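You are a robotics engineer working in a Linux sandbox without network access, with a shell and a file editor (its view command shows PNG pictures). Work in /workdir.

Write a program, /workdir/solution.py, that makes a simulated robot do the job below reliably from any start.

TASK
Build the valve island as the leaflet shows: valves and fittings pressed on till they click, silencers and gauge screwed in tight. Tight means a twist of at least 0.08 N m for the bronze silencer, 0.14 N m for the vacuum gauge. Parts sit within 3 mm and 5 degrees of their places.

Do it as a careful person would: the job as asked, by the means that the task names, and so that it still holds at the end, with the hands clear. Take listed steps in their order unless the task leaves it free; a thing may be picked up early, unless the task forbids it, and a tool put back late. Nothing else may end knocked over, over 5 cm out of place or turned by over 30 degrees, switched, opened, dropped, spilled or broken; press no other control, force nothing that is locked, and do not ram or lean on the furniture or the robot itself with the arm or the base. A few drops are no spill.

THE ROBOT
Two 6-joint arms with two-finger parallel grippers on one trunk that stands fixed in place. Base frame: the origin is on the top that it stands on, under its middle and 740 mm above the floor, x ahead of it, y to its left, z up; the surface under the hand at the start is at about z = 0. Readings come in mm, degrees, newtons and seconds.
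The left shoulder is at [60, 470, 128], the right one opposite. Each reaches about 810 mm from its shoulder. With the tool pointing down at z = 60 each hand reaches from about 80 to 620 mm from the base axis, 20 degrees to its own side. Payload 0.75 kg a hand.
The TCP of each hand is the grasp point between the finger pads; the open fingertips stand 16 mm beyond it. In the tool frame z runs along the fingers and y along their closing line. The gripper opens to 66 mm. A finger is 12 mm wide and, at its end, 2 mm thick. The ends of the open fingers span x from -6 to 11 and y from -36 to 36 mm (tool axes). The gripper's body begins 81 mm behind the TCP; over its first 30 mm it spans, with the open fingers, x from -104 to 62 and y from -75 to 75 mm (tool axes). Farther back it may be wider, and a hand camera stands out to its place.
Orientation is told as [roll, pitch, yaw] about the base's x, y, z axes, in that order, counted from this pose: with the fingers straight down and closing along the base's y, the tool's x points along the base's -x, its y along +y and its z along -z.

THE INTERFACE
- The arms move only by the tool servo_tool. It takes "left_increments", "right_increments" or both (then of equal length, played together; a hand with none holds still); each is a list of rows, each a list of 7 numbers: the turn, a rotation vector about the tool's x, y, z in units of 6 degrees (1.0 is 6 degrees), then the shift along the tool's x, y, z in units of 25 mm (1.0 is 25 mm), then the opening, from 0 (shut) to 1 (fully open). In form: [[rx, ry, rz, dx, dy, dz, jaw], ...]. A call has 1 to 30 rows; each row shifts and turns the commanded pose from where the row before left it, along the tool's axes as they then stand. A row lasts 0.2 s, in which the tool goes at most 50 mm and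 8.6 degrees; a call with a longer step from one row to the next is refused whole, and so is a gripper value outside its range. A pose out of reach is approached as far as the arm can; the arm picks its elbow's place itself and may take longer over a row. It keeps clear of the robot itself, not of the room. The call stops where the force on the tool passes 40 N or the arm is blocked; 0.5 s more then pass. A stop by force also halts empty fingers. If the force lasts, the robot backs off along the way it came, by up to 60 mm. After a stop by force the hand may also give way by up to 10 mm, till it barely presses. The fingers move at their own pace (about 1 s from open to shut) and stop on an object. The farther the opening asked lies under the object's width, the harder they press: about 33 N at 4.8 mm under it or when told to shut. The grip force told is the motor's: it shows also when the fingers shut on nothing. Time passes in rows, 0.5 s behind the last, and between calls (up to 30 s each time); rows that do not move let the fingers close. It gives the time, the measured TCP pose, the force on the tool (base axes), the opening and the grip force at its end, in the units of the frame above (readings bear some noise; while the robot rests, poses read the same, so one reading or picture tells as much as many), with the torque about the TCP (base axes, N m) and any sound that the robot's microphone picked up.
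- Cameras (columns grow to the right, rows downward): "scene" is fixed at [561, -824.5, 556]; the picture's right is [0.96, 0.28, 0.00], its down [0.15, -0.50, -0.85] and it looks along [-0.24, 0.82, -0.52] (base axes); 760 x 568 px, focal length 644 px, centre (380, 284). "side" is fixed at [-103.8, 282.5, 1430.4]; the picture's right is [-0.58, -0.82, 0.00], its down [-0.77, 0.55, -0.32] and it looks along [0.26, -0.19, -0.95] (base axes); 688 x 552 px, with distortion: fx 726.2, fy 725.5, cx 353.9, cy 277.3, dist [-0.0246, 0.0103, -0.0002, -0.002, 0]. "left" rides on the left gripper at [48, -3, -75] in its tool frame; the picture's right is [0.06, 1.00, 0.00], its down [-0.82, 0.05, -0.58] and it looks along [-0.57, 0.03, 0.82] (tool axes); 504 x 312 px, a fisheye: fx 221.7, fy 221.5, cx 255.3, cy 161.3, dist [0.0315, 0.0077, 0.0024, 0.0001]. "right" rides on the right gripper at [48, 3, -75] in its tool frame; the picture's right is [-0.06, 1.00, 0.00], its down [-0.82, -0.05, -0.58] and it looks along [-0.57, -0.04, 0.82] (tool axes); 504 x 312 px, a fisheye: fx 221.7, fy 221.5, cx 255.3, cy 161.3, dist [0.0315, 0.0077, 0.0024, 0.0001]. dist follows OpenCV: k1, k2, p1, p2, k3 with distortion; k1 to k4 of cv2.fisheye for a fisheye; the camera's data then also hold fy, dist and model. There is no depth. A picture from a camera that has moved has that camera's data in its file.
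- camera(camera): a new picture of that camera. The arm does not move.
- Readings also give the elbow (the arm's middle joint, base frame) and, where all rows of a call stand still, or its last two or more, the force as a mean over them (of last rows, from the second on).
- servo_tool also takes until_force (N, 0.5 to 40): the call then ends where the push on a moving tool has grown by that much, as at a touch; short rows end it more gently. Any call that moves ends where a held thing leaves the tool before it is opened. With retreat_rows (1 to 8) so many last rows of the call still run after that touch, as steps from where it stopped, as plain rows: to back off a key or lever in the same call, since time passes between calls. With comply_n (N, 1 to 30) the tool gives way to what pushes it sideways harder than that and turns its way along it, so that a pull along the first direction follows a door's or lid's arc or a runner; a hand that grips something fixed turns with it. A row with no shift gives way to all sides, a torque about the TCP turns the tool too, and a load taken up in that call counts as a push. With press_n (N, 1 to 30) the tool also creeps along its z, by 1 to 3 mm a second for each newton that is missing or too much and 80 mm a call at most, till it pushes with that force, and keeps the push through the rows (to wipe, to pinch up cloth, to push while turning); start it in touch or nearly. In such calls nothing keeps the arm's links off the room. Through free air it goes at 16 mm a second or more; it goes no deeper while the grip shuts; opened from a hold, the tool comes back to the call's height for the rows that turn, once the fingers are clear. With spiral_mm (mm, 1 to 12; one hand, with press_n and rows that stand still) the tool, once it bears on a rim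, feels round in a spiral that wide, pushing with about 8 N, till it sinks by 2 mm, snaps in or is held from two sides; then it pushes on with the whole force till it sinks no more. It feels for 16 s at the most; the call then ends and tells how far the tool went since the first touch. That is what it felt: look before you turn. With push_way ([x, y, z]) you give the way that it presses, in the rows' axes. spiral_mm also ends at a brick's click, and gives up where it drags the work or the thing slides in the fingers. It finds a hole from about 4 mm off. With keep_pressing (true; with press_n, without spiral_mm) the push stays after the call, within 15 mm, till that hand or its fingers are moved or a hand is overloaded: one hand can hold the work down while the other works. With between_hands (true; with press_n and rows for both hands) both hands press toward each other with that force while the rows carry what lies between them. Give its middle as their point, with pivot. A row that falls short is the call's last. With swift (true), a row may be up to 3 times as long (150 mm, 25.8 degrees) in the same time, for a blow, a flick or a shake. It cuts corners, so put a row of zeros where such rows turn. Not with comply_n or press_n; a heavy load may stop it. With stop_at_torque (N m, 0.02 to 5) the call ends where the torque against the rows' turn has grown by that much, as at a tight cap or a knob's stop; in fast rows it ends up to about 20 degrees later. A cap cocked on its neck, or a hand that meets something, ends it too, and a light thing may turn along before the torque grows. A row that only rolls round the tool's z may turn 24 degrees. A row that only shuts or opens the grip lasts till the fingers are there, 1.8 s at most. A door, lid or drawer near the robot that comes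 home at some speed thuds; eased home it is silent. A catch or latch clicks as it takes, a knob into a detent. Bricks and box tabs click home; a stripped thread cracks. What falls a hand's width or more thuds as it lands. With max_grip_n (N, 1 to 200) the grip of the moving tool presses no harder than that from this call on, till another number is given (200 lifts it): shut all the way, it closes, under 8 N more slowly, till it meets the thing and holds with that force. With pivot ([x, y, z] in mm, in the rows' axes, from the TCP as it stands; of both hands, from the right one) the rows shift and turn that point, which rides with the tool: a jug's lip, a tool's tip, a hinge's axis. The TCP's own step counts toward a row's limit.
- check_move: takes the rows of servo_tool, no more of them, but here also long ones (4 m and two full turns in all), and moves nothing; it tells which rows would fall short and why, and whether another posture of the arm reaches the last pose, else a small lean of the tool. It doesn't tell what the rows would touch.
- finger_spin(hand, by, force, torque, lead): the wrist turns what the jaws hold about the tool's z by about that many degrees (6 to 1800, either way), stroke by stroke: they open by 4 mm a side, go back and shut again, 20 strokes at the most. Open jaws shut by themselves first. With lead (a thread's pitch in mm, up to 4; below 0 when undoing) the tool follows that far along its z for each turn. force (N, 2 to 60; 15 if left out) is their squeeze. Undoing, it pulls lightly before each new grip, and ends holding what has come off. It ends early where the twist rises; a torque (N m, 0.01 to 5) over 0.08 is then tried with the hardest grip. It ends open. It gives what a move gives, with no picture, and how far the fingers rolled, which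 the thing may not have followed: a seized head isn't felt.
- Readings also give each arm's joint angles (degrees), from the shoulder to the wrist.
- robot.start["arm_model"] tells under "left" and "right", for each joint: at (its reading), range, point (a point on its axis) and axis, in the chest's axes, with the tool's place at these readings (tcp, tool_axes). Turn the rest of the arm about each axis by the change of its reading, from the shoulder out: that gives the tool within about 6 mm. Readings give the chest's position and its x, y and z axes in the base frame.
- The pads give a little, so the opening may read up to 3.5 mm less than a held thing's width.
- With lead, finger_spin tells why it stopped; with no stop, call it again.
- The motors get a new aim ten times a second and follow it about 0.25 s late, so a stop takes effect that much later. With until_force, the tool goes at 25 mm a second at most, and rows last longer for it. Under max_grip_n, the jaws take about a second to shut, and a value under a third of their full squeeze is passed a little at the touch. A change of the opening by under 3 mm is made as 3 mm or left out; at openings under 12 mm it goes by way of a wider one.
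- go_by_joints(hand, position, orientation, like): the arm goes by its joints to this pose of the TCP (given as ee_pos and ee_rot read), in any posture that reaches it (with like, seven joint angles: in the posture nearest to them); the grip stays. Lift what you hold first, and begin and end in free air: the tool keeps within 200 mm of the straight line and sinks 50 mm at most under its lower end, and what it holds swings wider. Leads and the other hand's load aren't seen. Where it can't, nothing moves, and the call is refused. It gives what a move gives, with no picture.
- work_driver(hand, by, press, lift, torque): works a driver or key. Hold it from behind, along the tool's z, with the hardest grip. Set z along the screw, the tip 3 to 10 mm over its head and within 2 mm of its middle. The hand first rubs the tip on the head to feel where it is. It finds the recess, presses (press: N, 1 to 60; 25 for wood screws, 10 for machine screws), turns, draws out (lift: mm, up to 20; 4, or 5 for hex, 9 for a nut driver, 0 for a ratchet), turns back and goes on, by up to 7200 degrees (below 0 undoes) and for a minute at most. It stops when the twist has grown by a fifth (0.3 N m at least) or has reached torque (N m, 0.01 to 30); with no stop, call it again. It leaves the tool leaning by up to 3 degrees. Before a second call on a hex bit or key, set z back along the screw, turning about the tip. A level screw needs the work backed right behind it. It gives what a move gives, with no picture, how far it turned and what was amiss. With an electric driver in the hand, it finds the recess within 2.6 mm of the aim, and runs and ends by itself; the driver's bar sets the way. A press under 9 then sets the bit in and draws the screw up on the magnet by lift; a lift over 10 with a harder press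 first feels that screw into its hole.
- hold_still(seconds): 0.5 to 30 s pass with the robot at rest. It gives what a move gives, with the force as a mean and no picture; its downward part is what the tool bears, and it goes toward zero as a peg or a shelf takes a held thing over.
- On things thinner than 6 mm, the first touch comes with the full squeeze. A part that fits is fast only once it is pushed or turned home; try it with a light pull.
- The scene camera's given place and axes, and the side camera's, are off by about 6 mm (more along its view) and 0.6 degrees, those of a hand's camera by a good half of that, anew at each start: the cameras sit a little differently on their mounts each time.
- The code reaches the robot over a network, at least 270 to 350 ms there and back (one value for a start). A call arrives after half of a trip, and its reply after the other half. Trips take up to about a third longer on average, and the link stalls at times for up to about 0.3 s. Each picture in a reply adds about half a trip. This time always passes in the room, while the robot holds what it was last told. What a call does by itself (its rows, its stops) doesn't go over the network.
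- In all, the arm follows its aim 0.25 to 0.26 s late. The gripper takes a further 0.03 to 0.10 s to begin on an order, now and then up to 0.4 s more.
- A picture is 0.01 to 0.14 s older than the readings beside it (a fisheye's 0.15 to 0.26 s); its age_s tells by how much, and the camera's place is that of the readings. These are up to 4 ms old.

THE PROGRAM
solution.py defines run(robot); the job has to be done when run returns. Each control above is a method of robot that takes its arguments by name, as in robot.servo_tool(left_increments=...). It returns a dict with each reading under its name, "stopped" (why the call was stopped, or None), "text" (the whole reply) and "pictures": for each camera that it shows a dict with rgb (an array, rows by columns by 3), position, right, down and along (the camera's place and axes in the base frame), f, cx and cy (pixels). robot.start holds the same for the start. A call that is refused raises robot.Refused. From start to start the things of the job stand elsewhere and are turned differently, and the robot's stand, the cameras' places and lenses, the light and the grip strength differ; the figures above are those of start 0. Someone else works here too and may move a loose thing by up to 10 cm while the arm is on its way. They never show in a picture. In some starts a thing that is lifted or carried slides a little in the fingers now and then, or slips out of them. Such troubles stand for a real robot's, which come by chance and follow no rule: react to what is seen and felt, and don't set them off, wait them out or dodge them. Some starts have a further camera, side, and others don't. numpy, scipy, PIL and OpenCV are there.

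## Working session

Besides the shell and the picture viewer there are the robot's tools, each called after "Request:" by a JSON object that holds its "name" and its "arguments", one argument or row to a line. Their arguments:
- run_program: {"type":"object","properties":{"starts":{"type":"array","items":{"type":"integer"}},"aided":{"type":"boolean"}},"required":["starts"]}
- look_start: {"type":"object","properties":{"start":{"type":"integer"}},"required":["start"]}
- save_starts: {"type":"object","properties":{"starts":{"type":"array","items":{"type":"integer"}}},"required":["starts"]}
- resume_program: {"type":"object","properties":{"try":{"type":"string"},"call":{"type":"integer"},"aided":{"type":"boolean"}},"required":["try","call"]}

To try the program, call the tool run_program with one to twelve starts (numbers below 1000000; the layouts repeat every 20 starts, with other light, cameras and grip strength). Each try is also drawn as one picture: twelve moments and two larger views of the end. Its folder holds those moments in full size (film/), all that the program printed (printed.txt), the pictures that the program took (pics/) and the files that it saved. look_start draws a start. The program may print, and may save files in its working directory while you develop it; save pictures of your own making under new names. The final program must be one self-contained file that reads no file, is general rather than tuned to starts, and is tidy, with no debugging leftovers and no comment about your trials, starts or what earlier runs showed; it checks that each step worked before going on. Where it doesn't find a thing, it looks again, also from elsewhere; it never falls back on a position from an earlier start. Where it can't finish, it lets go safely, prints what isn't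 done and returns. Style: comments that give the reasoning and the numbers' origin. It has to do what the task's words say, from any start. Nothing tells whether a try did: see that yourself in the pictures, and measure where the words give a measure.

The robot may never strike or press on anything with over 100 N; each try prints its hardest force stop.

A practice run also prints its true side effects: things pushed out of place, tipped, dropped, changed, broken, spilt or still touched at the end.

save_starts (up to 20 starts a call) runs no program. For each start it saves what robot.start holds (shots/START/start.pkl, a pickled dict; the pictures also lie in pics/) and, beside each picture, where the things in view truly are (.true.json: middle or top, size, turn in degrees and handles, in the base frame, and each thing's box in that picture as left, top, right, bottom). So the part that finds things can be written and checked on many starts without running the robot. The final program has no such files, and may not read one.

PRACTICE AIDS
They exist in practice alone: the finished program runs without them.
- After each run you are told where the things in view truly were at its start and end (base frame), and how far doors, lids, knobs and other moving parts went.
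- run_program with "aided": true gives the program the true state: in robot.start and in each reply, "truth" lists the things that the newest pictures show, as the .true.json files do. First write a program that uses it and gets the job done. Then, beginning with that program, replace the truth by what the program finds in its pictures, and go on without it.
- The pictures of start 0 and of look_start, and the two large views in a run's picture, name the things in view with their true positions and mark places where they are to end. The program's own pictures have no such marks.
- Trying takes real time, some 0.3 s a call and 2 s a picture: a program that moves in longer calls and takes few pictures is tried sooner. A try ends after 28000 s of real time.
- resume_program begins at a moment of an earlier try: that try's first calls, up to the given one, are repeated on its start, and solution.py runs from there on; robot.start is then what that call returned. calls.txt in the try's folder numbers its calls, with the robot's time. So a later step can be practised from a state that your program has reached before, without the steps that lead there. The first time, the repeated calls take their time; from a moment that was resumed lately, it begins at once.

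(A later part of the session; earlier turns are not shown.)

```bash
cd /workdir && cat src/c_model.py src/d_view.py
```

```text
# ---------------------------------------------------------------- shapes

class Solid:
    """A convex prism along z, with the colour that it has in pictures. A round one shows no upright creases."""

    def __init__(self, outline, low, high, colour, is_round=False):
        self.outline, self.low, self.high = np.array(outline, float), low, high
        self.flat = high - low < 0.1        # a mere mark on a face: it looks up, or down if it lies at or under z = 0
        self.colour, self.is_round = colour, is_round
        along = unit(np.roll(self.outline, -1, 0) - self.outline)
        sides = np.c_[along[:, 1], -along[:, 0], np.zeros(len(along))]
        self.normals = np.vstack([sides, [0, 0, 1], [0, 0, -1]])
        self.depths = np.r_[(sides[:, :2] * self.outline).sum(1), high, -low]
        self.corners = np.array([(x, y, z) for z in (low, high) for x, y in self.outline])

    def edge_samples(self, spacing):
        """Rows of: point, tangent, the normals of the two faces that meet there, and whether it is a crease."""
        rows, count = [], len(self.outline)
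        for i, corner in enumerate(self.outline):
            following = self.outline[(i + 1) % count]
            edges = [((*corner, self.high), (*following, self.high), count, True),
                     ((*corner, self.low), (*following, self.low), count + 1, True),
                     ((*corner, self.low), (*corner, self.high), (i - 1) % count, not self.is_round)]
            if self.flat:
                edges = [edges[self.high <= 0]]
            elif self.colour == "bronze":       # so speckled that only its outline against the background can be told
                edges = [(*edge[:3], False) for edge in edges[::2]]
            for start, end, other, crease in edges:
                start, end = np.array(start), np.array(end)
                n = max(1, round(np.linalg.norm(end - start) / spacing))
                rows += [np.r_[start + (end - start) * (k + 0.5) / n, unit(end - start), self.normals[i],
                               self.normals[other], crease] for k in range(n)]
        return np.array(rows)


def box(x0, x1, y0, y1, low, high, colour):
    return Solid([(x0, y0), (x1, y0), (x1, y1), (x0, y1)], low, high, colour)


def rod(radius, low, high, colour, x=0.0, y=0.0, sides=20):
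    angles = np.arange(sides) * 2 * np.pi / sides
    return Solid(np.c_[x + radius * np.cos(angles), y + radius * np.sin(angles)], low, high, colour, sides > 8)


def mark(radius, z, x=0.0, y=0.0, colour="hole"):
    return rod(radius, z - 0.01, z, colour, x, y, 14 if radius < 8 else 32)


def rounded_plate(half_x, half_y, radius, thickness, colour):
    angles = np.radians([90 * quarter + step for quarter in range(4) for step in (0, 30, 60, 90)])
    middles = np.repeat([(1, 1), (-1, 1), (-1, -1), (1, -1)], 4, 0) * [half_x - radius, half_y - radius]
    return Solid(middles + radius * np.c_[np.cos(angles), np.sin(angles)], 0, thickness, colour, True)


class Shape:
    """Solids in one frame, with points on their edges to be found in pictures."""

    def __init__(self, solids, spacing=1.5):
        self.solids = solids
        samples = [s.edge_samples(max(spacing, np.ptp(s.outline, axis=0).max() / 50)) for s in solids]
        self.owner = np.concatenate([np.full(len(rows), i) for i, rows in enumerate(samples)])
        rows = np.vstack(samples)
        self.points, self.tangents, self.face_a, self.face_b = (rows[:, i:i + 3] for i in (0, 3, 6, 9))
        self.flat = np.array([s.flat for s in solids])[self.owner]
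        self.speckled = np.array([s.colour == "bronze" for s in solids])[self.owner]
        self.crease = rows[:, 12] > 0

    def inside(self, points, margin):
        """For each solid, which points lie within margin of it."""
        return np.array([(points @ s.normals.T - s.depths).max(1) < margin for s in self.solids])

    def patches(self, count):
        """About count like patches of the surface: their middles, normals, colours and area."""
        random, found = np.random.default_rng(0), []
        bodies = [s for s in self.solids if not s.flat]
        for solid in bodies:
            hull = ConvexHull(solid.corners)
            corners = solid.corners[hull.simplices]
            areas = np.linalg.norm(np.cross(corners[:, 1] - corners[:, 0], corners[:, 2] - corners[:, 0]), axis=1)
            pick = random.choice(len(areas), int(hull.area), p=areas / areas.sum())     # one to a square millimetre
            points = (random.dirichlet([1, 1, 1], len(pick))[..., None] * corners[pick]).sum(1)
            normals, colours = hull.equations[pick, :3], np.full(len(pick), solid.colour, object)
            for other, covered in zip(self.solids, self.inside(points + 0.1 * normals, 0.0) | self.inside(points, 0.02)
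                                      & np.array([[s.flat] for s in self.solids])):
                colours[covered] = other.colour if other.flat else None
            found += [row for row in zip(points, normals, colours) if row[2]]
        points, normals, colours = (np.array(column) for column in zip(*found))
        chosen, apart = [], np.full(len(points), np.inf)
        while len(chosen) < count:
            chosen.append(apart.argmax())
            apart = np.minimum(apart, np.linalg.norm(points + 2 * normals - (points + 2 * normals)[chosen[-1]], axis=1))
        nearest = np.linalg.norm((points + 2 * normals)[:, None] - (points + 2 * normals)[chosen], axis=2).argmin(1)
        return points[chosen], normals[chosen], colours[chosen], np.bincount(nearest, minlength=count)

    def hides(self, points, eye, owner=None):
        """Which points lie behind one of the solids (other than their own) as seen from eye."""
        hidden = np.zeros(len(points), bool)
        for i, solid in enumerate(self.solids):
            if not solid.flat:
                rate = (eye - points) @ solid.normals.T + 1e-9
                cross = (solid.depths - 0.15 - points @ solid.normals.T) / rate
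                inside = (np.where(rate < 0, cross, 0).max(1).clip(0) < np.where(rate > 0, cross, 1).min(1).clip(None, 1))
                hidden |= inside if owner is None else inside & (owner != i)
        return hidden

    def seen_from(self, eye):
        """The indices of the edge points that show from eye."""
        a, b = (((eye - self.points) * face).sum(1) > 0 for face in (self.face_a, self.face_b))
        end_on = np.abs((unit(eye - self.points) * self.tangents).sum(1)) > 0.96
        shown = np.flatnonzero(np.where(self.flat, b, (a != b) | (a & b & self.crease)) & ~end_on)
        return shown[~self.hides(self.points[shown], eye, self.owner[shown])]


# The manifold block, measured in pictures from all sides. Its x runs along it toward the robot's right, its y away
# from the robot, and z = 0 is the bench.
BLOCK_TOP = 35.0
STATIONS = (-66.0, -22.0, 22.0, 66.0)
FITTING_ROW, THICK_ROW, THIN_ROW = -36.0, 2.0, 34.0
SILENCER_PORTS, GAUGE_PORT = ((-122.0, 28.0), (-122.0, -28.0)), (122.0, 0.0)
BLOCK = Shape([box(-159.4, 159.4, -64.7, 64.7, 2.8, 7.3, "plate"), box(-145, 145, -55, 55, 7.3, BLOCK_TOP, "metal")]
              + [rod(4.15, BLOCK_TOP, 48.8, "brass", x, THICK_ROW, 14) for x in STATIONS]
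              + [rod(2.8, BLOCK_TOP, 48.8, "brass", x, THIN_ROW, 12) for x in STATIONS]
              + [mark(4.3, BLOCK_TOP, x, FITTING_ROW) for x in STATIONS]
              + [mark(5.1, BLOCK_TOP, x, y) for x, y in (*SILENCER_PORTS, GAUGE_PORT)], 2.0)

# The parts, measured in close views. Each has z up as it is fitted, and its origin in the face that it is seated on.
SEAL = Shape([rounded_plate(12, 28, 4.4, 3.7, "seal")] + [mark(5.15, z, 0, y) for y in (-16, 16) for z in (0, 3.7)])
VALVE = Shape([box(-10.8, 10.8, -27.9, 27.9, 0, 30, "white"), box(-10.5, 10.5, 2.8, 27.6, 30, 53.5, "black"),
               rod(3.4, 30, 32.3, "blue", 0, -16, 10), mark(5.8, 0, 0, -16), mark(3.8, 0, 0, 16)])
FITTING = Shape([rod(3.75, -9.3, 0, "brass"), rod(7.9, 0, 17, "metal"), rod(7, 17, 20.8, "blue"), mark(3, 20.8)], 1.2)
SILENCER = Shape([rod(4.4, -8, 0, "brass"), rod(11.6, 0, 8, "brass", sides=6), rod(9.6, 8, 37.8, "bronze")])
GAUGE = Shape([rod(4.3, -7.8, 0, "brass"), rod(8.05, 0, 13.8, "brass", sides=6), rod(20.7, 13.8, 34, "black", sides=36),
               mark(18.8, 34, colour="white")])


def tray(radius, bore, places):
    """A kit's tray with its row of sockets, in a frame that is turned like the block's."""
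    return Shape([box(-119.5, 119.5, -129.5, 129.5, 0, 8, "tray")]
                 + [solid for x in places for solid in (rod(radius, 8, 21.5, "tray", x, -50), mark(bore, 21.5, x, -50))], 3.0)


# What else stands on the bench, in a row with the block: the shape that shows, what stands on that (the bars under
# the seals, the cloth, the hoses), and about how far to the block's left it is to be sought.
FURNITURE = {
    "tote": (Shape([rounded_plate(105, 149.5, 8, 90, "tote")], 4.0), [box(-85, 85, -130, 130, 0, 115, "tote")], -580),
    "right tray": (tray(9.3, 5.6, (-75, -10, 70)), [], -315),
    "left tray": (tray(8, 4.6, (-84, -28, 28, 84)), [box(x - 5, x + 5, 35, 85, 8, 16, "tray") for x in (-84, -28, 28, 84)], 315),
    "hose tray": (Shape([box(-108, 108, -154.5, 154.5, 0, 7, "tray")], 4.0), [box(-100, 100, -140, 145, 0, 22, "tray")], 580),
}

# The leaflet's board, with its origin in the middle of its lower edge. It leans back to 60 degrees.
LEAFLET = Shape([box(-211.5, 211.5, 0, 302, 0.01, 0.02, "white")], 6.0)
LEAFLET_LEAN = shift(z=4) @ rot_z(-90) @ rot_x(60)


def slabs(*sections):
    """The corners of a body that is given by rectangles (z, x0, x1, y0, y1)."""
    return np.array([(x, y, z) for z, x0, x1, y0, y1 in sections for x in (x0, x1) for y in (y0, y1)], float)


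def skin(corners, spacing):
    """Points about spacing apart all over the convex hull of some corners."""
    points = [corners]
    for a, b, c in corners[ConvexHull(corners).simplices]:
        n = int(2 * max(np.linalg.norm(b - a), np.linalg.norm(c - a), np.linalg.norm(c - b)) / spacing) + 1
        i, j = np.tril_indices(n + 1)
        points.append(a + np.outer(n - i, b - a) / n + np.outer(j, c - a) / n)
    points = np.vstack(points)
    return np.vstack([corners, points[np.unique(np.round(points / spacing), axis=0, return_index=True)[1]]])


# The gripper in the tool's frame, measured with the hand cameras. A finger's y counts from half the opening; the
# fingers are wedges that meet at their tips.
FINGER = [slabs((15.5, -1.7, 8.6, 0, 2), (-20, -15, 15.5, 3.7, 19), (-37, -21.5, 18.5, 5.4, 26)),
          slabs((-37, -21.5, 19, 5.4, 26), (-43, -23.5, 25.5, 6, 28.5), (-50, -25, 27, 6.7, 28.5), (-58, -25, 23, 7.5, 29)),
          slabs((-57, -25, 19, 7.5, 29), (-80, -25, 19, 7.5, 40))]
FINGER_EDGES = (((7.0, 0.08, 15.2), (-0.2, 0.08, 15.4), 8), ((-2.6, 0.33, 13.0), (-24.1, 6.3, -45.5), 24),
                ((8.5, 2.95, 13.1), (15.15, 17.75, -20.5), 20))       # from, to, number of points
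HAND = [slabs((-78, -33, 27, -73, 73), (-105, -33, 27, -73, 73)),                                   # rail
        slabs((-68, 52, 54, -12, 12), (-80, 27, 63, -12, 12), (-93, 27, 50, -12, 12)),              # camera
        slabs((-94, -105, -103, -22, 22), (-116, -115, -35, -22, 22), (-136, -80, -35, -22, 22)),   # bracket
        slabs((-100, -42, 20, -25, 25), (-140, -42, 42, -42, 42), (-228, -36, 36, -36, 36))]        # wrist
FINGER_SKIN = np.vstack([skin(corners, spacing) for corners, spacing in zip(FINGER, (4, 6, 8))])
HAND_SKIN = np.vstack([skin(corners, spacing) for corners, spacing in zip(HAND, (10, 8, 10, 18))])


def both_fingers(points, gap):
    return [(points + [0, gap / 2, 0]) * [1, side, 1] for side in (-1, 1)]


# ---------------------------------------------------------------- pictures

def sample(image, pixels):
    """The image at pixels of any shape, interpolated."""
    flat = np.asarray(pixels, np.float32).reshape(-1, 2)
    padded = np.pad(flat, ((0, -len(flat) % 1024 + (0 if len(flat) else 1024)), (0, 0))).reshape(-1, 1024, 2)
    values = cv2.remap(image, padded, None, cv2.INTER_LINEAR, borderMode=cv2.BORDER_REPLICATE)
    return values.reshape(-1, *image.shape[2:])[:len(flat)].reshape(*np.shape(pixels)[:-1], *image.shape[2:])


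class View:
    """A hand camera's picture with the pose that it was taken from."""

    def __init__(self, picture, arm):
        self.arm, self.q, self.gap = arm, arm.q.copy(), arm.gap
        self.rgb = picture["rgb"]
        self.focal, self.centre = np.array([picture["f"], picture["fy"]]), np.array([picture["cx"], picture["cy"]])
        self.dist = picture["dist"]
        self.image = cv2.GaussianBlur(self.rgb.astype(np.float32), (0, 0), 0.7)
        self.update()

    def update(self):
        """Works out the camera's pose, and where the fingers show, from the arm's newest calibration."""
        self.tool = forward(self.arm.side, self.q + self.arm.offset)
        self.camera, self.layers = self.tool @ self.arm.mount, None
        rows, columns = np.indices(self.rgb.shape[:2])
        # The fisheye's image circle fades out beyond 246 px.
        self.inside = np.hypot(columns - self.centre[0], rows - self.centre[1]) < 246
        self.inside[[0, 1, -2, -1]] = False
        fingers = np.zeros(self.rgb.shape[:2], np.uint8)
        for part in FINGER:
            for corners in both_fingers(part, self.gap):
                self.paint(fingers, apply(self.tool, corners), 1)
        self.free = (self.inside & (cv2.dilate(fingers, np.ones((5, 5))) == 0)).astype(np.float32)

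    def paint(self, canvas, corners, value):
        """Fills in where a convex body shows."""
        local = apply(inverse(self.camera), corners)
        local[:, 2] = np.maximum(local[:, 2], 2)
        rim = local[cv2.convexHull(np.float32(local[:, :2] / local[:, 2:]), returnPoints=False)[:, 0]]
        rim = rim[:, None] + (np.roll(rim, -1, 0) - rim)[:, None] * np.arange(0, 1, 0.125)[:, None]
        cv2.fillPoly(canvas, [np.int32(self.pixels(rim.reshape(-1, 3)) * 8)], value, shift=3)

    def bend(self, angle):
        square = angle * angle
        return 1 + square * (self.dist[0] + square * (self.dist[1] + square * (self.dist[2] + square * self.dist[3])))

    def pixels(self, points):
        """Where points given in the camera's frame show."""
        radius = np.hypot(points[..., 0], points[..., 1]) + 1e-9
        angle = np.arctan2(radius, points[..., 2])
        return points[..., :2] * (angle * self.bend(np.minimum(angle, 1.4)) / radius)[..., None] * self.focal + self.centre

    def project(self, points):
        return self.pixels(apply(inverse(self.camera), points))

    def rays(self, pixels):
        """The directions in the base frame that pixels look along."""
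        flat = (np.asarray(pixels, float) - self.centre) / self.focal
        radius = np.linalg.norm(flat, axis=-1) + 1e-9
        angle = radius
        for _ in range(6):
            angle = radius / self.bend(angle)
        rays = np.concatenate([flat * (np.sin(angle) / radius)[..., None], np.cos(angle)[..., None]], -1)
        return rays @ self.camera[:3, :3].T

    def is_free(self, pixels):
        return sample(self.free, pixels) > 0.99

    def outline(self, shape, pose, blockers=()):
        """The shape's edge points that can be seen: their indices, pixels and outward unit normals in the picture."""
        local = inverse(self.camera) @ pose
        shown = shape.seen_from(inverse(local)[:3, 3])
        points = shape.points[shown]
        pixels = self.pixels(apply(local, points))
        along, out = (unit(self.pixels(apply(local, points + 0.5 * way[shown])) - pixels)
                      for way in (shape.tangents, shape.face_a + shape.face_b))
        normals = np.c_[-along[:, 1], along[:, 0]]
        normals[(normals * out).sum(1) < 0] *= -1
        keep = self.is_free(pixels)
        for other, other_pose in blockers:
            keep &= ~other.hides(apply(inverse(other_pose) @ pose, points), apply(inverse(other_pose), self.camera[:3, 3]))
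        return shown[keep], pixels[keep], normals[keep]

    def find_edges(self, pixels, normals, reach, speckled=False):
        """For each pixel the offset of the likeliest edge along its normal, and a weight from the edge's strength.

        On a speckled thing only such an edge counts as has calm beyond it.
        """
        steps = np.arange(-reach - 1, reach + 1.01, 0.5)
        line = pixels[:, None] + steps[:, None] * normals[:, None]
        across = np.c_[-normals[:, 1], normals[:, 0]][:, None]
        colours = sum(sample(self.image, line + k * across) for k in (-1, 0, 1)) / 3
        # Grain grows with the root of the brightness, so edges are weighed against that.
        slope = np.linalg.norm(colours[:, 2:] - colours[:, :-2], axis=2) * 10 / np.sqrt(colours.mean(2)[:, 1:-1] + 20)
        before, here, after = slope[:, :-2], slope[:, 1:-1], slope[:, 2:]
        steps = steps[2:-2]
        merit = np.where((here >= after) & (here > before), np.minimum(here, 25 + 0.1 * here), 0)
        calm = np.ones_like(merit)
        if np.any(speckled):
            beyond = line[speckled, 2:-2] + 3.5 * normals[speckled, None]
            patch = np.array([sample(self.image, beyond + i * normals[speckled, None] + j * across[speckled])
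                              for i in (-1, 1) for j in (-3, -1, 1, 3)])
            unrest = np.linalg.norm(patch.std(0), axis=-1) * 10 / np.sqrt(patch.mean((0, -1)) + 20)
            calm[speckled] = 1 / (1 + (unrest / 9) ** 4)
        merit *= calm * np.exp(-0.5 * (steps / (0.7 * reach)) ** 2)
        best = merit.argmax(1)
        a, b, c, calm = (values[np.arange(len(pixels)), best] for values in (before, here, after, calm))
        offset = steps[best] + 0.5 * np.clip(0.5 * (a - c) / np.minimum(a - 2 * b + c, -1e-6), -1, 1)
        return offset, np.where(merit.max(1) > 0, calm * np.clip((b - 3) / 12, 0, 1), 0)


def fit_edges(views, shape, pose, spread, reaches=(6, 4, 3, 2, 1.5), about=np.eye(4), blockers=(), prior=None):
    """Moves a shape till its edges lie on those of the pictures.

    spread is how far the pose may stray from prior (or from where it starts), along and round the axes of about,
    which is a pose in the shape's frame. Returns the pose, the share of the edge points that were found within a
    pixel, and the pose's covariance.
    """
    back = inverse(about)
    pose, prior = pose @ about, (pose if prior is None else prior) @ about
    stiffness = np.diag(2 / np.array(spread, float) ** 2)
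    for reach in reaches:
        found = []
        for view in views:
            shown, pixels, normals = view.outline(shape, pose @ back, blockers)
            if len(shown) >= 8:
                offset, weight = view.find_edges(pixels, normals, reach, shape.speckled[shown])
                found.append((view, apply(back, shape.points[shown]), normals, (pixels * normals).sum(1) + offset, weight))
        if not found:
            return pose @ back, 0.0, np.eye(6) * 1e4

        def misses(pose):
            return np.concatenate([goal - (view.project(apply(pose, points)) * normals).sum(1)
                                   for view, points, normals, goal, _ in found])

        weight = np.concatenate([entry[4] for entry in found])
        miss = misses(pose)
        slopes = np.stack([(miss - misses(pose @ nudge)) / 0.01 for nudge in NUDGES], 1)
        for _ in range(3):
            trust = weight / (1 + (miss / (0.25 * reach + 0.1)) ** 2)
            pose = pose @ from_vector(np.linalg.solve(
                slopes.T @ (slopes * trust[:, None]) + stiffness,
                slopes.T @ (trust * miss) - stiffness @ to_vector(inverse(prior) @ pose)))
            miss = misses(pose)
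    # Edges are found to 0.3 px, but neighbouring points err alike, so each counts as if it erred by a whole pixel.
    return (pose @ back, float((weight * (np.abs(miss) < 1)).mean()),
            np.linalg.inv(slopes.T @ (slopes * trust[:, None]) + 1e-4 * np.eye(6)))


NUDGES = [from_vector(0.01 * row) for row in np.eye(6)]


def best_views(views, shape, pose, count=8):
    """The pictures that show most of a shape's edges, and from nearest."""
    def worth(view):
        points = apply(pose, shape.points[view.outline(shape, pose)[0]])
        return (1 / ((points - view.camera[:3, 3]) ** 2).sum(1)).sum()

    return sorted(views, key=worth, reverse=True)[:count]


def edge_maps(view):
    """For eight directions, how strongly a picture changes that way near each pixel."""
    slope_x, slope_y = (cv2.Sobel(view.image, -1, *order) / 8 for order in ((1, 0), (0, 1)))
    level = np.sqrt(view.image.mean(2) + 20) / 10
    maps = np.stack([cv2.GaussianBlur(np.minimum(np.linalg.norm(slope_x * np.cos(a) + slope_y * np.sin(a), axis=2) / level, 8)
                                      * view.free, (0, 0), 2.2) for a in np.arange(8) * np.pi / 8])
    return maps - 0.6 * maps.mean(0)        # clutter has edges every way, and so scores little


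def sweep(views, shape, pose, spans, spread, blockers=()):
    """Finds a big thing that stands on the bench, within spans (x, y and turn) of pose. Returns what fit_edges does.

    All places are tried in steps of 5 mm and 2 degrees, and the five where most edges show are fitted.
    """
    xs, ys, turns = (np.arange(-span, span + 0.1, step) for span, step in zip(spans, (5, 5, 2)))
    places = np.stack(np.meshgrid(xs, ys, 0, indexing="ij"), -1).reshape(-1, 3)
    scores = np.zeros((len(turns), len(places)))
    for view in views:
        maps, to_camera = edge_maps(view), inverse(view.camera)
        moves = np.float32(places @ to_camera[:3, :3].T)[:, None]
        for row, turn in zip(scores, turns):
            local = to_camera @ turned(pose, turn)
            shown = shape.seen_from(inverse(local)[:3, 3])
            shown = shown[::len(shown) // 150 + 1]
            points = apply(local, shape.points[shown])
            along = view.pixels(points + shape.tangents[shown] @ local[:3, :3].T) - view.pixels(points)
            way = np.round(np.arctan2(along[:, 0], -along[:, 1]) / np.pi * 8).astype(int) % 8
            pixels = (view.pixels(np.float32(points) + moves) + 0.5).astype(int)
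            row += maps[way, pixels[..., 1].clip(0, maps.shape[1] - 1), pixels[..., 0].clip(0, maps.shape[2] - 1)].sum(1)
    scores = scores.reshape(len(turns), len(xs), len(ys))
    peaks = np.argwhere(scores == maximum_filter(scores, 3))
    return max((fit_edges(views, shape, shift(xs[i], ys[j]) @ turned(pose, turns[k]), spread, (7, 6, 5, 4, 3, 2, 2, 1.5),
                          blockers=blockers) for k, i, j in peaks[np.argsort(-scores[tuple(peaks.T)])[:5]]),
               key=lambda fit: fit[1])


def find_mount(views):
    """The camera's pose in the tool's frame, from where the fingers' dark edges show in an arm's pictures."""
    told = views[0].arm.told_mount
    points = np.vstack([np.linspace(start, end, count) for start, end, count in FINGER_EDGES])
    ahead = points + np.vstack([np.tile(unit(np.subtract(end, start)), (count, 1)) for start, end, count in FINGER_EDGES])
    outward = np.tile(np.repeat([-1, -1, 1], [count for _, _, count in FINGER_EDGES]), 2) * np.repeat([1, -1], len(points))

    def edges(view, x):
        here, there = (view.pixels(apply(inverse(told @ from_vector(x)), np.vstack(both_fingers(p, view.gap))))
                       for p in (points, ahead))
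        return here, unit(there - here)[:, ::-1] * [-1, 1] * outward[:, None]

    def contrast(x):
        pairs = [(view, *edges(view, x)) for view in views[:3]]
        return sum(np.minimum(sample(view.image, pixels + 2 * normals) - sample(view.image, pixels - 2 * normals), 40).sum()
                   for view, pixels, normals in pairs)

    grid = [np.r_[dx, dy, dz, 0, 0, 0] for dx in np.arange(-6, 7) for dy in np.arange(-6, 7, 1.5) for dz in (-4, 0, 4)]
    x = max(grid, key=contrast)
    for reach in (6, 4, 3, 2, 1.5):
        found = []
        for view in views:
            pixels, normals = edges(view, x)
            offset, weight = view.find_edges(pixels, normals, reach)
            found.append((view, normals, (pixels * normals).sum(1) + offset, weight * (pixels[:, 1] < 305)))
        x = least_squares(lambda x: np.concatenate(
            [weight * (goal - (edges(view, x)[0] * normals).sum(1)) for view, normals, goal, weight in found]
            + [x / [20, 20, 20, 0.4, 0.4, 0.4]]), x, loss="cauchy", f_scale=0.2 * reach, xtol=1e-4).x
    return told @ from_vector(x)


def calibrate(arms, sightings, block):
    """Finds each arm's joint offsets and camera mount, and the block's place, from sightings of the block.

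    sightings has for each view the block's pose in its camera's frame and that pose's covariance. The block lies level
    on the bench, which ties all to the base frame. Returns the block's pose and each sighting's miss in standard
    deviations.
    """
    def unpack(x):
        return ({arm: (x[12 * i:12 * i + 6], arm.told_mount @ from_vector(x[12 * i + 6:12 * i + 12]))
                 for i, arm in enumerate(arms)}, shift(x[-3], x[-2]) @ rot_z(x[-1]))

    # On top of a sighting's own error comes that of the readings, some 0.3 mm and 0.06 degrees at the block.
    scales = [np.linalg.inv(np.linalg.cholesky(covariance + np.diag([0.3] * 3 + [0.06] * 3) ** 2))
              for _, covariance in sightings.values()]

    def misses(x):
        state, place = unpack(x)
        return np.array([scale @ to_vector(inverse(forward(view.arm.side, view.q + state[view.arm][0])
                                                   @ state[view.arm][1] @ seen) @ place)
                         for (view, (seen, _)), scale in zip(sightings.items(), scales)])

    def finger_misses(x):
        state, _ = unpack(x)
        return np.concatenate([to_vector(shift(*-FINGERTIP) @ state[arm][1] @ inverse(arm.finger_mount) @ shift(*FINGERTIP))
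                               / [0.3, 0.15, 0.5, 0.3, 0.6, 0.3] for arm in arms])

    spread = np.tile([1.5, 1, 1, 3, 3, 3, 4, 4, 4, 0.35, 0.35, 0.35], len(arms))
    start = np.concatenate([np.r_[arm.offset, to_vector(inverse(arm.told_mount) @ arm.mount)] for arm in arms]
                           + [block[:2, 3], [heading(block[:3, 0])]])
    x = least_squares(lambda x: np.r_[misses(x).ravel(), finger_misses(x), x[:-3] / spread], start, loss="soft_l1",
                      f_scale=2.0, xtol=1e-5, ftol=1e-4).x
    state, place = unpack(x)
    for arm in arms:
        arm.offset, arm.mount = state[arm]
    return place, np.sqrt((misses(x) ** 2).mean(1))
```

```bash
cd /workdir && cat src/e_room.py src/f_find.py
```

```text
# ---------------------------------------------------------------- keeping clear

def opening(width, grade):
    """How far to open for a part; the more room there is, the wider."""
    return min(FULL_GAP, width + max(5, 3 * grade))


class Room:
    """All that stands on the bench as a map of heights. What is clear at one height is then clear above it, too."""

    CELL, CORNER, CELLS = 2.0, np.array([-200.0, -1000.0]), (520, 1000)
    # Margins (mm): of the fingers sideways and downward, then of the rest of the hand. The least lets a fingertip graze.
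    GRADES = ((0, -0.7, 3, 2), (2, 0.4, 4, 3), (4, 0.5, 6, 6), (6, 0.5, 10, 10))
    HOVER, ALONGSIDE, UNDER_WAY = (10, 6, 10, 10), (14, 18, 4, 20), (14, 18, 20, 20)

    def __init__(self, ground, bodies):
        """ground is a height or a map of heights; bodies are the corners of convex things that stand on it."""
        self.heights, self.grown = np.full(self.CELLS, ground, np.float32), {}
        for corners in bodies:
            cells = (corners[:, :2] - self.CORNER) / self.CELL
            first = np.clip(np.floor(cells.min(0)), 0, np.array(self.CELLS) - 1).astype(int)
            covered = np.zeros(np.clip(np.ceil(cells.max(0)) + 1, 1, self.CELLS).astype(int) - first, np.uint8)
            cv2.fillConvexPoly(covered, cv2.convexHull(np.int32((cells - first)[:, ::-1] * 8)), 1, shift=3)
            i, j = (np.argwhere(covered) + first).T
            roofs = ConvexHull(corners, qhull_options="QJ").equations
            roofs = np.unique(roofs[roofs[:, 2] > 0.3].round(4), axis=0)
            tops = -((np.c_[i, j] * self.CELL + self.CORNER) @ roofs[:, :2].T + roofs[:, 3]) / roofs[:, 2]
            self.heights[i, j] = np.maximum(self.heights[i, j], tops.min(1, initial=corners[:, 2].max()))

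    @classmethod
    def places(cls, z=0.0):
        """The middles of all cells."""
        return np.dstack([np.indices(cls.CELLS).transpose(1, 2, 0) * cls.CELL + cls.CORNER, np.full(cls.CELLS, z)])

    def height(self, points, margin=0):
        """The greatest height within margin of each point, or with a negative margin the least."""
        if margin not in self.grown:
            reach = np.arange(-int(abs(margin) / self.CELL), int(abs(margin) / self.CELL) + 1) * self.CELL
            disc = np.uint8(np.hypot(reach, reach[:, None]) < abs(margin) + 0.9)
            self.grown[margin] = (cv2.erode if margin < 0 else cv2.dilate)(self.heights, disc)
        i, j = (np.clip((points[..., k] - self.CORNER[k]) / self.CELL + 0.5, 0, self.CELLS[k] - 1).astype(int) for k in (0, 1))
        return self.grown[margin][i, j]

    def floor(self, points):
        """The height that a part at each point would lie on: narrow things such as sockets don't count."""
        if "floor" not in self.grown:
            self.grown["floor"] = cv2.morphologyEx(self.heights, cv2.MORPH_OPEN, np.ones((13, 13)))
        return self.height(points, "floor")

    def sunk(self, points):
        """How deep a resting body's points seem to lie in what bears it: the calibration errs by up to 3 mm in height."""
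        return float(np.clip((self.height(points, -4) - points[:, 2]).max(), -1.5, 3))

    def headroom(self, tools, points, margin):
        """For each pose, how far points that ride with it stay above all within margin of them."""
        found = []
        for part in np.array_split(np.float32(tools).reshape(-1, 4, 4), np.size(tools) // 4000 + 1):
            placed = np.float32(points) @ part[:, :3, :3].transpose(0, 2, 1) + part[:, None, :3, 3]
            found.append((placed[..., 2] - self.height(placed, margin)).min(1))
        return np.concatenate(found)

    def spare(self, tools, gap, margins, load=None):
        """For each tool pose, how far the hand (and the points of its load) could sink and still keep the margins."""
        fingers = np.vstack(both_fingers(FINGER_SKIN, gap) + ([] if load is None else [load]))
        return np.minimum(self.headroom(tools, HAND_SKIN, margins[2]) - margins[3],
                          self.headroom(tools, fingers, margins[0]) - margins[1])

    def clear(self, tools, gap, margins, load=None):
        return self.spare(tools, gap, margins, load) > 0

    def knee_is_free(self, arm, q):
        """An upper arm that leans back puts its knee, 300 mm up and 80 mm thick, behind the shoulder."""
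        waist, lean = np.radians(np.nan_to_num([SIGN[arm.side] * q[..., 0], q[..., 1]]))
        knee = shoulder_of(arm.side) + 300 * np.stack([np.sin(lean) * np.cos(waist), np.sin(lean) * np.sin(waist), np.cos(lean)], -1)
        return self.height(knee, 56) < knee[..., 2]

    def allows(self, arm, q):
        return ((q >= JOINT_LOW) & (q <= JOINT_HIGH)).all(-1) & self.knee_is_free(arm, q)

    def grade(self, tools, width):
        """For each tool pose the best grade of clearance (0 for none) that it keeps while it closes on a width."""
        grades = np.where(self.clear(tools, width, self.GRADES[0]), 0, -1)
        for number, margins in enumerate(self.GRADES):
            left = np.flatnonzero(grades == number)
            grades[left] += self.clear(tools[left], opening(width, number + 1), margins)
        return grades.clip(0)

    def route(self, arm, goal, gaps, load):
        """The joint angles to pass on the way to goal: while rising as far as is needed, crossing, and coming down."""
        def is_clear(start, end, margins, skip=0):
            count = int(np.abs((end - start) * [1, 1, 1, 0.5, 0.5, 0.3]).max() / 1.5) + 2 + skip
            path = np.linspace(start, end, count)[skip:]
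            tools = np.array([forward(arm.side, q + arm.offset) for q in path])
            return self.knee_is_free(arm, path[2:-2]).all() and all(self.clear(tools, gap, margins, load).all() for gap in gaps)

        def lifted(q):
            """The postures straight above q; where the arm can't keep the tool's lean, shoulder or elbow lift it."""
            tool, found = forward(arm.side, q + arm.offset), {0: q}
            for lift in (20, 40, 70, 110, 160, 230):
                bent = q - [[0, lift / 7, 0, 0, 0, 0], [0, 0, lift / 5, 0, 0, 0]]
                choices = np.vstack([arm.joints_for(shift(z=lift) @ tool), bent.clip(JOINT_LOW, JOINT_HIGH)])
                choices = choices[self.allows(arm, choices) & (np.abs(choices - q).max(1) < 60)]
                found.update({lift: choice for choice in choices[:1]})
            return found

        # Lifting is no help against a wall, so there the way leads round by some posture to the side.
        detours = (arm.q + goal) / 2 + np.random.default_rng(0).normal([0, -15, 0, 0, 0, 0], [20, 15, 20, 20, 15, 50], (200, 6))
        detours = detours[self.allows(arm, detours) & (detours[:, 2] < FOLDED)]
        detours = detours[np.argsort(np.abs(detours - arm.q).sum(1) + np.abs(detours - goal).sum(1))]
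        above = lifted(arm.q), lifted(goal)
        for margins in (self.UNDER_WAY, self.ALONGSIDE):
            starts, ends = ({lift: q for lift, q in each.items() if is_clear(q, q, margins)} for each in above)
            lifts = sorted(((a, b) for a in starts for b in ends), key=lambda pair: sum(pair) + 0.1 * max(pair))
            for (first, last), by in [(pair, []) for pair in lifts] + [(pair, [q]) for pair in lifts[:1] for q in detours]:
                way = [starts[first], *by, ends[last]]
                if all(is_clear(a, b, margins) for a, b in zip(way, way[1:])):
                    margins is self.UNDER_WAY and not by or print("      route", margins, first, last, len(by))  #DBG
                    return way[:first > 0], way[1:], [goal] * (last > 0)
        # A hand that is right next to a wall can only be led away from it.
        start, end = (each[max(lift for lift in each if lift <= 110)] for each in above)
        for by in detours:
            if is_clear(start, by, self.ALONGSIDE, 3) and is_clear(end, by, self.ALONGSIDE, 3):
                print("      route escape")  #DBG
                return [start], [by, end], [goal]
        raise Trouble("no free way")

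    def travel(self, arm, goal, gap=None, load=None):
        """Takes an arm to goal. The fingers go to a new opening on the way, while the hand is up."""
        if not np.isfinite(goal).all():
            raise Trouble("a place is out of reach")
        changing = gap is not None and abs(gap - arm.gap) > 3
        rise, cross, descend = self.route(arm, goal, [arm.gap, gap] if changing else [arm.gap], load)
        if changing:
            done = not rise or arm.swing(rise)
            arm.jaw = min(1.0, gap / FULL_GAP)
            done = done and arm.swing(cross, rest=2) and (not descend or arm.swing(descend, rest=1))
        else:
            done = arm.swing(rise + cross + descend, rest=1)
        if not done:
            raise Trouble("the arm was stopped on its way")

    def free_spots(self, wishes):
        """For each wished place the nearest one with 70 mm of bare bench all round."""
        places = self.places()[::5, ::5].reshape(-1, 3)
        places = places[self.height(places, 70) < 1]
        return [places[np.linalg.norm(places[:, :2] - wish, axis=1).argmin()] for wish in wishes]

    def in_sight(self, eyes, targets):
        """For each eye and target, whether nothing that is higher than the target's place stands between them."""
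        lines = targets[:, None] + (eyes[:, None] - targets)[:, :, None] * np.linspace(0.08, 1, 16)[:, None]
        tops = self.height(lines, 4)
        return ((lines[..., 2] > tops) | (tops <= self.height(targets, 4)[:, None] + 1)).all(2)

    def showing(self, views, point, count):
        """Up to count of the pictures that show a point and what is round it, from near and from different sides."""
        eyes = np.array([view.camera[:3, 3] for view in views]).reshape(-1, 3)
        round_it = point + 14 * np.vstack([np.eye(3), -np.eye(3)])
        worth = (np.array([view.is_free(view.project(round_it)).mean() ** 3 for view in views])
                 * self.in_sight(eyes, point[None])[:, 0] / np.linalg.norm(eyes - point, axis=1) ** 2
                 * unit(eyes - point)[:, 2])
        chosen, least = [], 0.08 * worth.max(initial=0)
        while len(chosen) < count and worth.max(initial=0) > least:
            best = worth.argmax()
            chosen.append(views[best])
            worth *= np.minimum(1, 2 * np.linalg.norm(unit(eyes - point) - unit(eyes[best] - point), axis=1))
        return chosen

    def viewpoints(self, arm, targets, count, distances, taken=()):
        """Joint angles from which the hand's camera sees each of the targets from count well spread sides.

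        Pictures already taken count too. A target shows best just above the fingertips, some 12 to 22 degrees over
        the picture's middle.
        """
        random, tries = np.random.default_rng(int(arm.reply["clock"])), 600 + 10 * len(targets)
        aims = targets[random.integers(len(targets), size=tries)]
        turns = (Rotation.from_euler("z", heading((aims - shoulder_of(arm.side)).T)[:, None], degrees=True)
                 * Rotation.from_rotvec(random.normal(0, [16, 22, 0], (tries, 3)), degrees=True)
                 * Rotation.from_euler("z", random.uniform(-130, 130, (tries, 1)), degrees=True))
        tools = np.tile(FINGERS_DOWN, (tries, 1, 1))
        tools[:, :3, :3] = turns.as_matrix() @ FINGERS_DOWN[:3, :3]
        cameras = tools @ arm.mount
        rays = unit(np.c_[random.uniform(-0.35, 0.35, tries), random.uniform(-0.4, -0.2, tries), np.ones(tries)])
        tools[:, :3, 3] = (aims - (cameras[:, :3, :3] @ rays[..., None])[..., 0] * random.uniform(*distances, (tries, 1))
                           - cameras[:, :3, 3])
        q = arm.joints_for(tools)
        good = self.allows(arm, q) & (q[:, 2] < FOLDED) & (np.abs(q[:, 3]) < 70)
        good[good] = self.clear(tools[good], FULL_GAP, self.UNDER_WAY)
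        q, cameras = q[good], np.array([view.camera for view in taken] + list(tools[good] @ arm.mount)).reshape(-1, 4, 4)

        sights = targets - cameras[:, None, :3, 3]
        local = unit(sights @ cameras[:, :3, :3])
        shown = ((local[..., 1] < -0.08) & (local[..., 1] > -0.55) & (local[..., 2] > 0.68) & (unit(sights)[..., 2] < -0.6)
                 & (np.linalg.norm(sights, axis=2) < 1.3 * distances[1]) & self.in_sight(cameras[:, :3, 3], targets))
        sights, novelty, seen = unit(sights), np.full(shown.shape, 0.8), np.zeros(len(targets))
        chosen, at = [], arm.q
        for step in range(len(cameras) * bool(len(q))):
            best = step
            if step >= len(taken):
                gain = (novelty * shown * (seen < count))[len(taken):].sum(1)
                if gain.max() < 0.1 + 0.008 * len(targets):
                    break
                best = (gain / gain.max() - np.abs(q - at).max(1) / 320).argmax()
                at = q[best]
                chosen.append(at)
                best += len(taken)
            seen += shown[best] * (novelty[best] > 0.1)
            novelty = np.where(shown[best], np.minimum(novelty, np.linalg.norm(sights - sights[best], axis=2)), novelty)
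        return chosen


# ---------------------------------------------------------------- finding things by colour and outline

# Each material's mean and spread, measured against the trays' grey so that a camera's cast and gain drop out:
# warmth (blue to orange), tint (red to green), brightness (all as logarithms) and speckle.
COLOURS = {
    "tray": ((0.00, 0.00, 0.0, 0.09), (0.025, 0.015, 0.35, 0.06)),
    "wood": ((0.40, 0.00, 0.0, 0.10), (0.06, 0.02, 0.35, 0.06)),
    "white": ((0.11, -0.015, 0.2, 0.11), (0.04, 0.015, 0.5, 0.07)),
    "black": ((0.08, -0.015, -1.1, 0.14), (0.09, 0.04, 0.35, 0.08)),
    "bronze": ((0.32, -0.015, -0.3, 0.32), (0.08, 0.025, 0.4, 0.05)),
    "brass": ((0.71, 0.20, -0.5, 0.24), (0.15, 0.07, 0.45, 0.12)),
    "seal": ((0.95, -0.36, -0.45, 0.12), (0.15, 0.07, 0.3, 0.09)),
    "blue": ((-0.48, -0.12, -0.9, 0.23), (0.14, 0.06, 0.45, 0.09)),
    "tote": ((-0.13, 0.00, -0.9, 0.10), (0.06, 0.03, 0.45, 0.07)),
}
LAYERS = list(COLOURS) + ["metal", "hole"]


def tones(view):
    logs = np.log(view.image + 6)
    grey = np.log(view.rgb.astype(np.float32).mean(2) + 6)
    speckle = cv2.medianBlur(np.abs(cv2.GaussianBlur(grey, (0, 0), 0.7) - cv2.GaussianBlur(grey, (0, 0), 2)), 5)
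    mix = np.float32([[0.617, -0.787, 0], [0.170, 1.404, 1], [-0.787, -0.617, 0]])
    return np.dstack([logs @ mix, np.sqrt(speckle)])


def tray_grey(views):
    """The trays' tone in one camera. The bench's wood is the commonest warm tone, and the trays are 0.4 colder."""
    values = np.vstack([tones(view)[::3, ::3][view.free[::3, ::3] > 0] for view in views])
    mode = np.array([0.4, 0.0, 0.0])
    for widths in ((0.12, 0.08, 0.05, 0.04), (0.04, 0.03, 0.02, 0.02)):
        for width in widths:
            weight = np.exp(-0.5 * ((values[:, :2] - mode[:2]) ** 2).sum(1) / width ** 2)
            mode = weight @ values[:, :3] / (weight.sum() + 1e-9)
        found, mode = mode, mode - [0.4, 0, 0]
    return np.r_[found, 0]


def materials(view):
    """For each of LAYERS a picture of the evidence for it, from -1 to 1; it is 0 where nothing can be seen."""
    if view.layers is None:
        values = tones(view) - np.float32(view.arm.grey)
        odds = np.array([(1 + (((values - np.float32(mean)) / np.float32(spread)) ** 2).sum(2) / 8) ** -6 / np.prod(spread)
                         for mean, spread in COLOURS.values()])
        chances = dict(zip(COLOURS, odds / (odds.sum(0) + 1)))
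        # An overexposed pixel has lost its tone, and the sharp edges of black things pass for speckle.
        burnt = np.clip((view.image.max(2) - 236) / 12, 0, 1) * (view.image.min(2) > 205)
        chances = {name: chance * (1 - burnt) + burnt * (name == "white") for name, chance in chances.items()}
        chances["black"] += 0.7 * chances["bronze"] * np.clip(-0.8 - 2 * values[..., 2], 0, 1)
        # Bare metal mirrors what is round it, so its colour tells little; a hole's tells nothing.
        chances["metal"] = 0.5 + 0.3 * (chances["white"] + chances["bronze"]) - 0.2 * (chances["tray"] + chances["wood"])
        chances["hole"] = np.full_like(chances["metal"], 0.5)
        view.layers = np.array([(2 * cv2.GaussianBlur(chances[name], (0, 0), 0.8) - 1) * view.free for name in LAYERS],
                               np.float16)
    return view.layers


def colour_match(kind, poses, views):
    """For each pose, how well the pictures have the part's colours where it would show: from -1 to 1."""
    points, normals, layers, areas = kind.patches
    total = np.zeros(len(poses))
    for view in views:
        local = np.float32(inverse(view.camera) @ poses)
        placed = points @ local[:, :3, :3].transpose(0, 2, 1) + local[:, None, :3, 3]
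        shown = np.maximum(0, -(unit(placed) * (normals @ local[:, :3, :3].transpose(0, 2, 1))).sum(2)) * areas
        pixels = (view.pixels(placed) + 0.5).astype(int)
        evidence = materials(view)
        total += (shown * evidence[layers, pixels[..., 1].clip(0, evidence.shape[1] - 1),
                                   pixels[..., 0].clip(0, evidence.shape[2] - 1)]).sum(1)
    return total / max(len(views), 1) / (areas.sum() / 4)       # on average a body shows a quarter of its surface's area


def colour_votes(names, radius, points, views, known):
    """For each point the share of some colours within radius of it, on average over the near and steep views.

    Where one of the known bodies shows, a picture has no say.
    """
    votes, total = np.zeros(len(points)), np.full(len(points), 0.3)
    for view in views:
        sights = points - view.camera[:3, 3]
        distance = np.linalg.norm(sights, axis=1)
        near = np.flatnonzero((distance < 340) & (sights[:, 2] < -0.6 * distance) & (sights @ view.camera[:3, 2] > 0))
        if len(near):
            free = view.free.copy()
            for corners in known:
                view.paint(free, corners, 0)
            pixels = view.project(points[near])
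            weight = (200 / distance[near]) ** 2 * sample(free, pixels)
            colour = free * sum(np.float32(materials(view)[LAYERS.index(name)]) + 1 for name in names) / 2
            blur = radius * view.focal[0] / np.percentile(distance[near], 25)
            votes[near] += weight * sample(cv2.GaussianBlur(colour, (0, 0), blur), pixels)
            total[near] += weight
    return votes / total


def jostle(poses, spread, about):
    """Each pose moved at random by about spread, along and round the axes of about."""
    steps = np.random.default_rng(len(poses)).normal(0, spread, (len(poses), 6))
    moves = np.tile(np.eye(4), (len(poses), 1, 1))
    moves[:, :3, :3], moves[:, :3, 3] = Rotation.from_rotvec(steps[:, 3:], degrees=True).as_matrix(), steps[:, :3]
    return poses @ about @ moves @ inverse(about)


def refine(kind, pose, views, spread, about, blockers=()):
    """A part's pose near a guess, by its edges, and that pose's merit. Above 0.7 it is sure, under 0.5 wrong.

    The merit is the share of edges found, with half of the colour match added.
    """
    pose, share, _ = max((fit_edges(views, kind.shape, pose @ rot_z(spin), spread, (5, 4, 3, 2, 1.5), rot_z(-spin) @ about,
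                                    blockers) for spin in kind.spins), key=lambda fit: fit[1])
    return pose, share + 0.5 * float(colour_match(kind, pose[None], views)[0])


def locate(kind, poses, views, spread, about, blockers=()):
    """As refine, from many guesses. The best climb to where the colours fit, and the edges decide among them."""
    poses = poses[np.argsort(-colour_match(kind, poses, views))[:14]]
    for stage in range(8):
        tried = jostle(np.repeat(poses, 24, 0), np.minimum(spread, [3.5] * 3 + [17] * 3) * 0.75 ** stage, about)
        tried = tried.reshape(-1, 24, 4, 4)
        tried[:, 0] = poses
        scores = colour_match(kind, tried.reshape(-1, 4, 4), views).reshape(-1, 24)
        poses = tried[np.arange(len(poses)), scores.argmax(1)][np.argsort(-scores.max(1))[:13 - stage]]
    fits = []
    for pose in poses:
        if all(kind.apart(pose, other) > 3 for other, _ in fits):
            fits.append(refine(kind, pose, views, np.minimum(spread, [3] * 3 + [9] * 3), about, blockers))
    return max(fits, key=lambda fit: fit[1])


def search(kind, near, views, floor, blockers=()):
    """As locate, for a part that may be turned any way and whose heart is near a point, over a floor of some height."""
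    spread = [3 + 0.25 * kind.blur] * 3 + [120] * 3
    poses = jostle(np.tile(shift(*near) @ inverse(kind.heart), (2400, 1, 1)), spread, kind.heart)
    # Half of the tries lie as the part would on a level floor.
    rests = np.array([shift(*near[:2], floor) @ rot_z(yaw) @ rest for rest in kind.lies for yaw in range(0, 360, 6)])
    rests[:, :2, 3] -= (rests @ kind.heart)[:, :2, 3] - near[:2]
    poses[::2] = jostle(rests[np.arange(1200) % len(rests)], spread[:3] + [5, 5, 5], kind.heart)
    return locate(kind, poses, views, spread, kind.heart, blockers)


def track(kind, held, view):
    """The pose of a part in the hand, in the tool's frame, and its merit.

    From where it was, the part can slide and swivel between the fingers, and a round one may be turned any way about
    its axis. It can hardly move across the fingers.
    """
    about, spread = inverse(held) @ shift(*FINGERTIP), np.array([1.5, 0.4, 1.5, 1.5, 5, 1.5])
    if kind.is_round and abs(held[1, 2]) < 0.5:
        about, spread[5] = shift(z=about[2, 3]) @ rot_z(heading(held[1, :2]) - 90), 12
    guess, wide = view.tool @ held, spread * [3, 1, 3, 1, 3, 1]
    pose, merit = refine(kind, guess, [view], spread, about)
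    # Edges are caught from 2 mm off, so slides are tried in steps of 3 mm. The colours catch a wide swivel.
    fits = [fit_edges([view], kind.shape, view.tool @ shift(x, 0, z) @ held, spread, (5, 3), about)
            for x, z, _ in grid((-9, 9), (-9, 9), 3) if 0 < np.hypot(x, z) < 10]
    fits = [refine(kind, fit[0], [view], spread, about) for fit in sorted(fits, key=lambda fit: -fit[1])[:4]]
    if max(merit, *(fit[1] for fit in fits)) < 0.7:
        fits.append(locate(kind, jostle(np.tile(guess, (1000, 1, 1)), wide, about), [view], wide, about))
    # Seen end-on, a wrong fit can be up to 0.17 better by chance, and one that leans the other way just as good.
    gains = [other_merit - merit - 0.008 * angle_between(other[:3, 2], guess[:3, 2]) for other, other_merit in fits]
    if max(gains) > 0.17:
        print("      track wide", round(merit, 2), round(fits[np.argmax(gains)][1], 2), round(kind.apart(pose, fits[np.argmax(gains)][0]), 1))  #DBG
        pose, merit = fits[np.argmax(gains)]
    return inverse(view.tool) @ pose, merit
```

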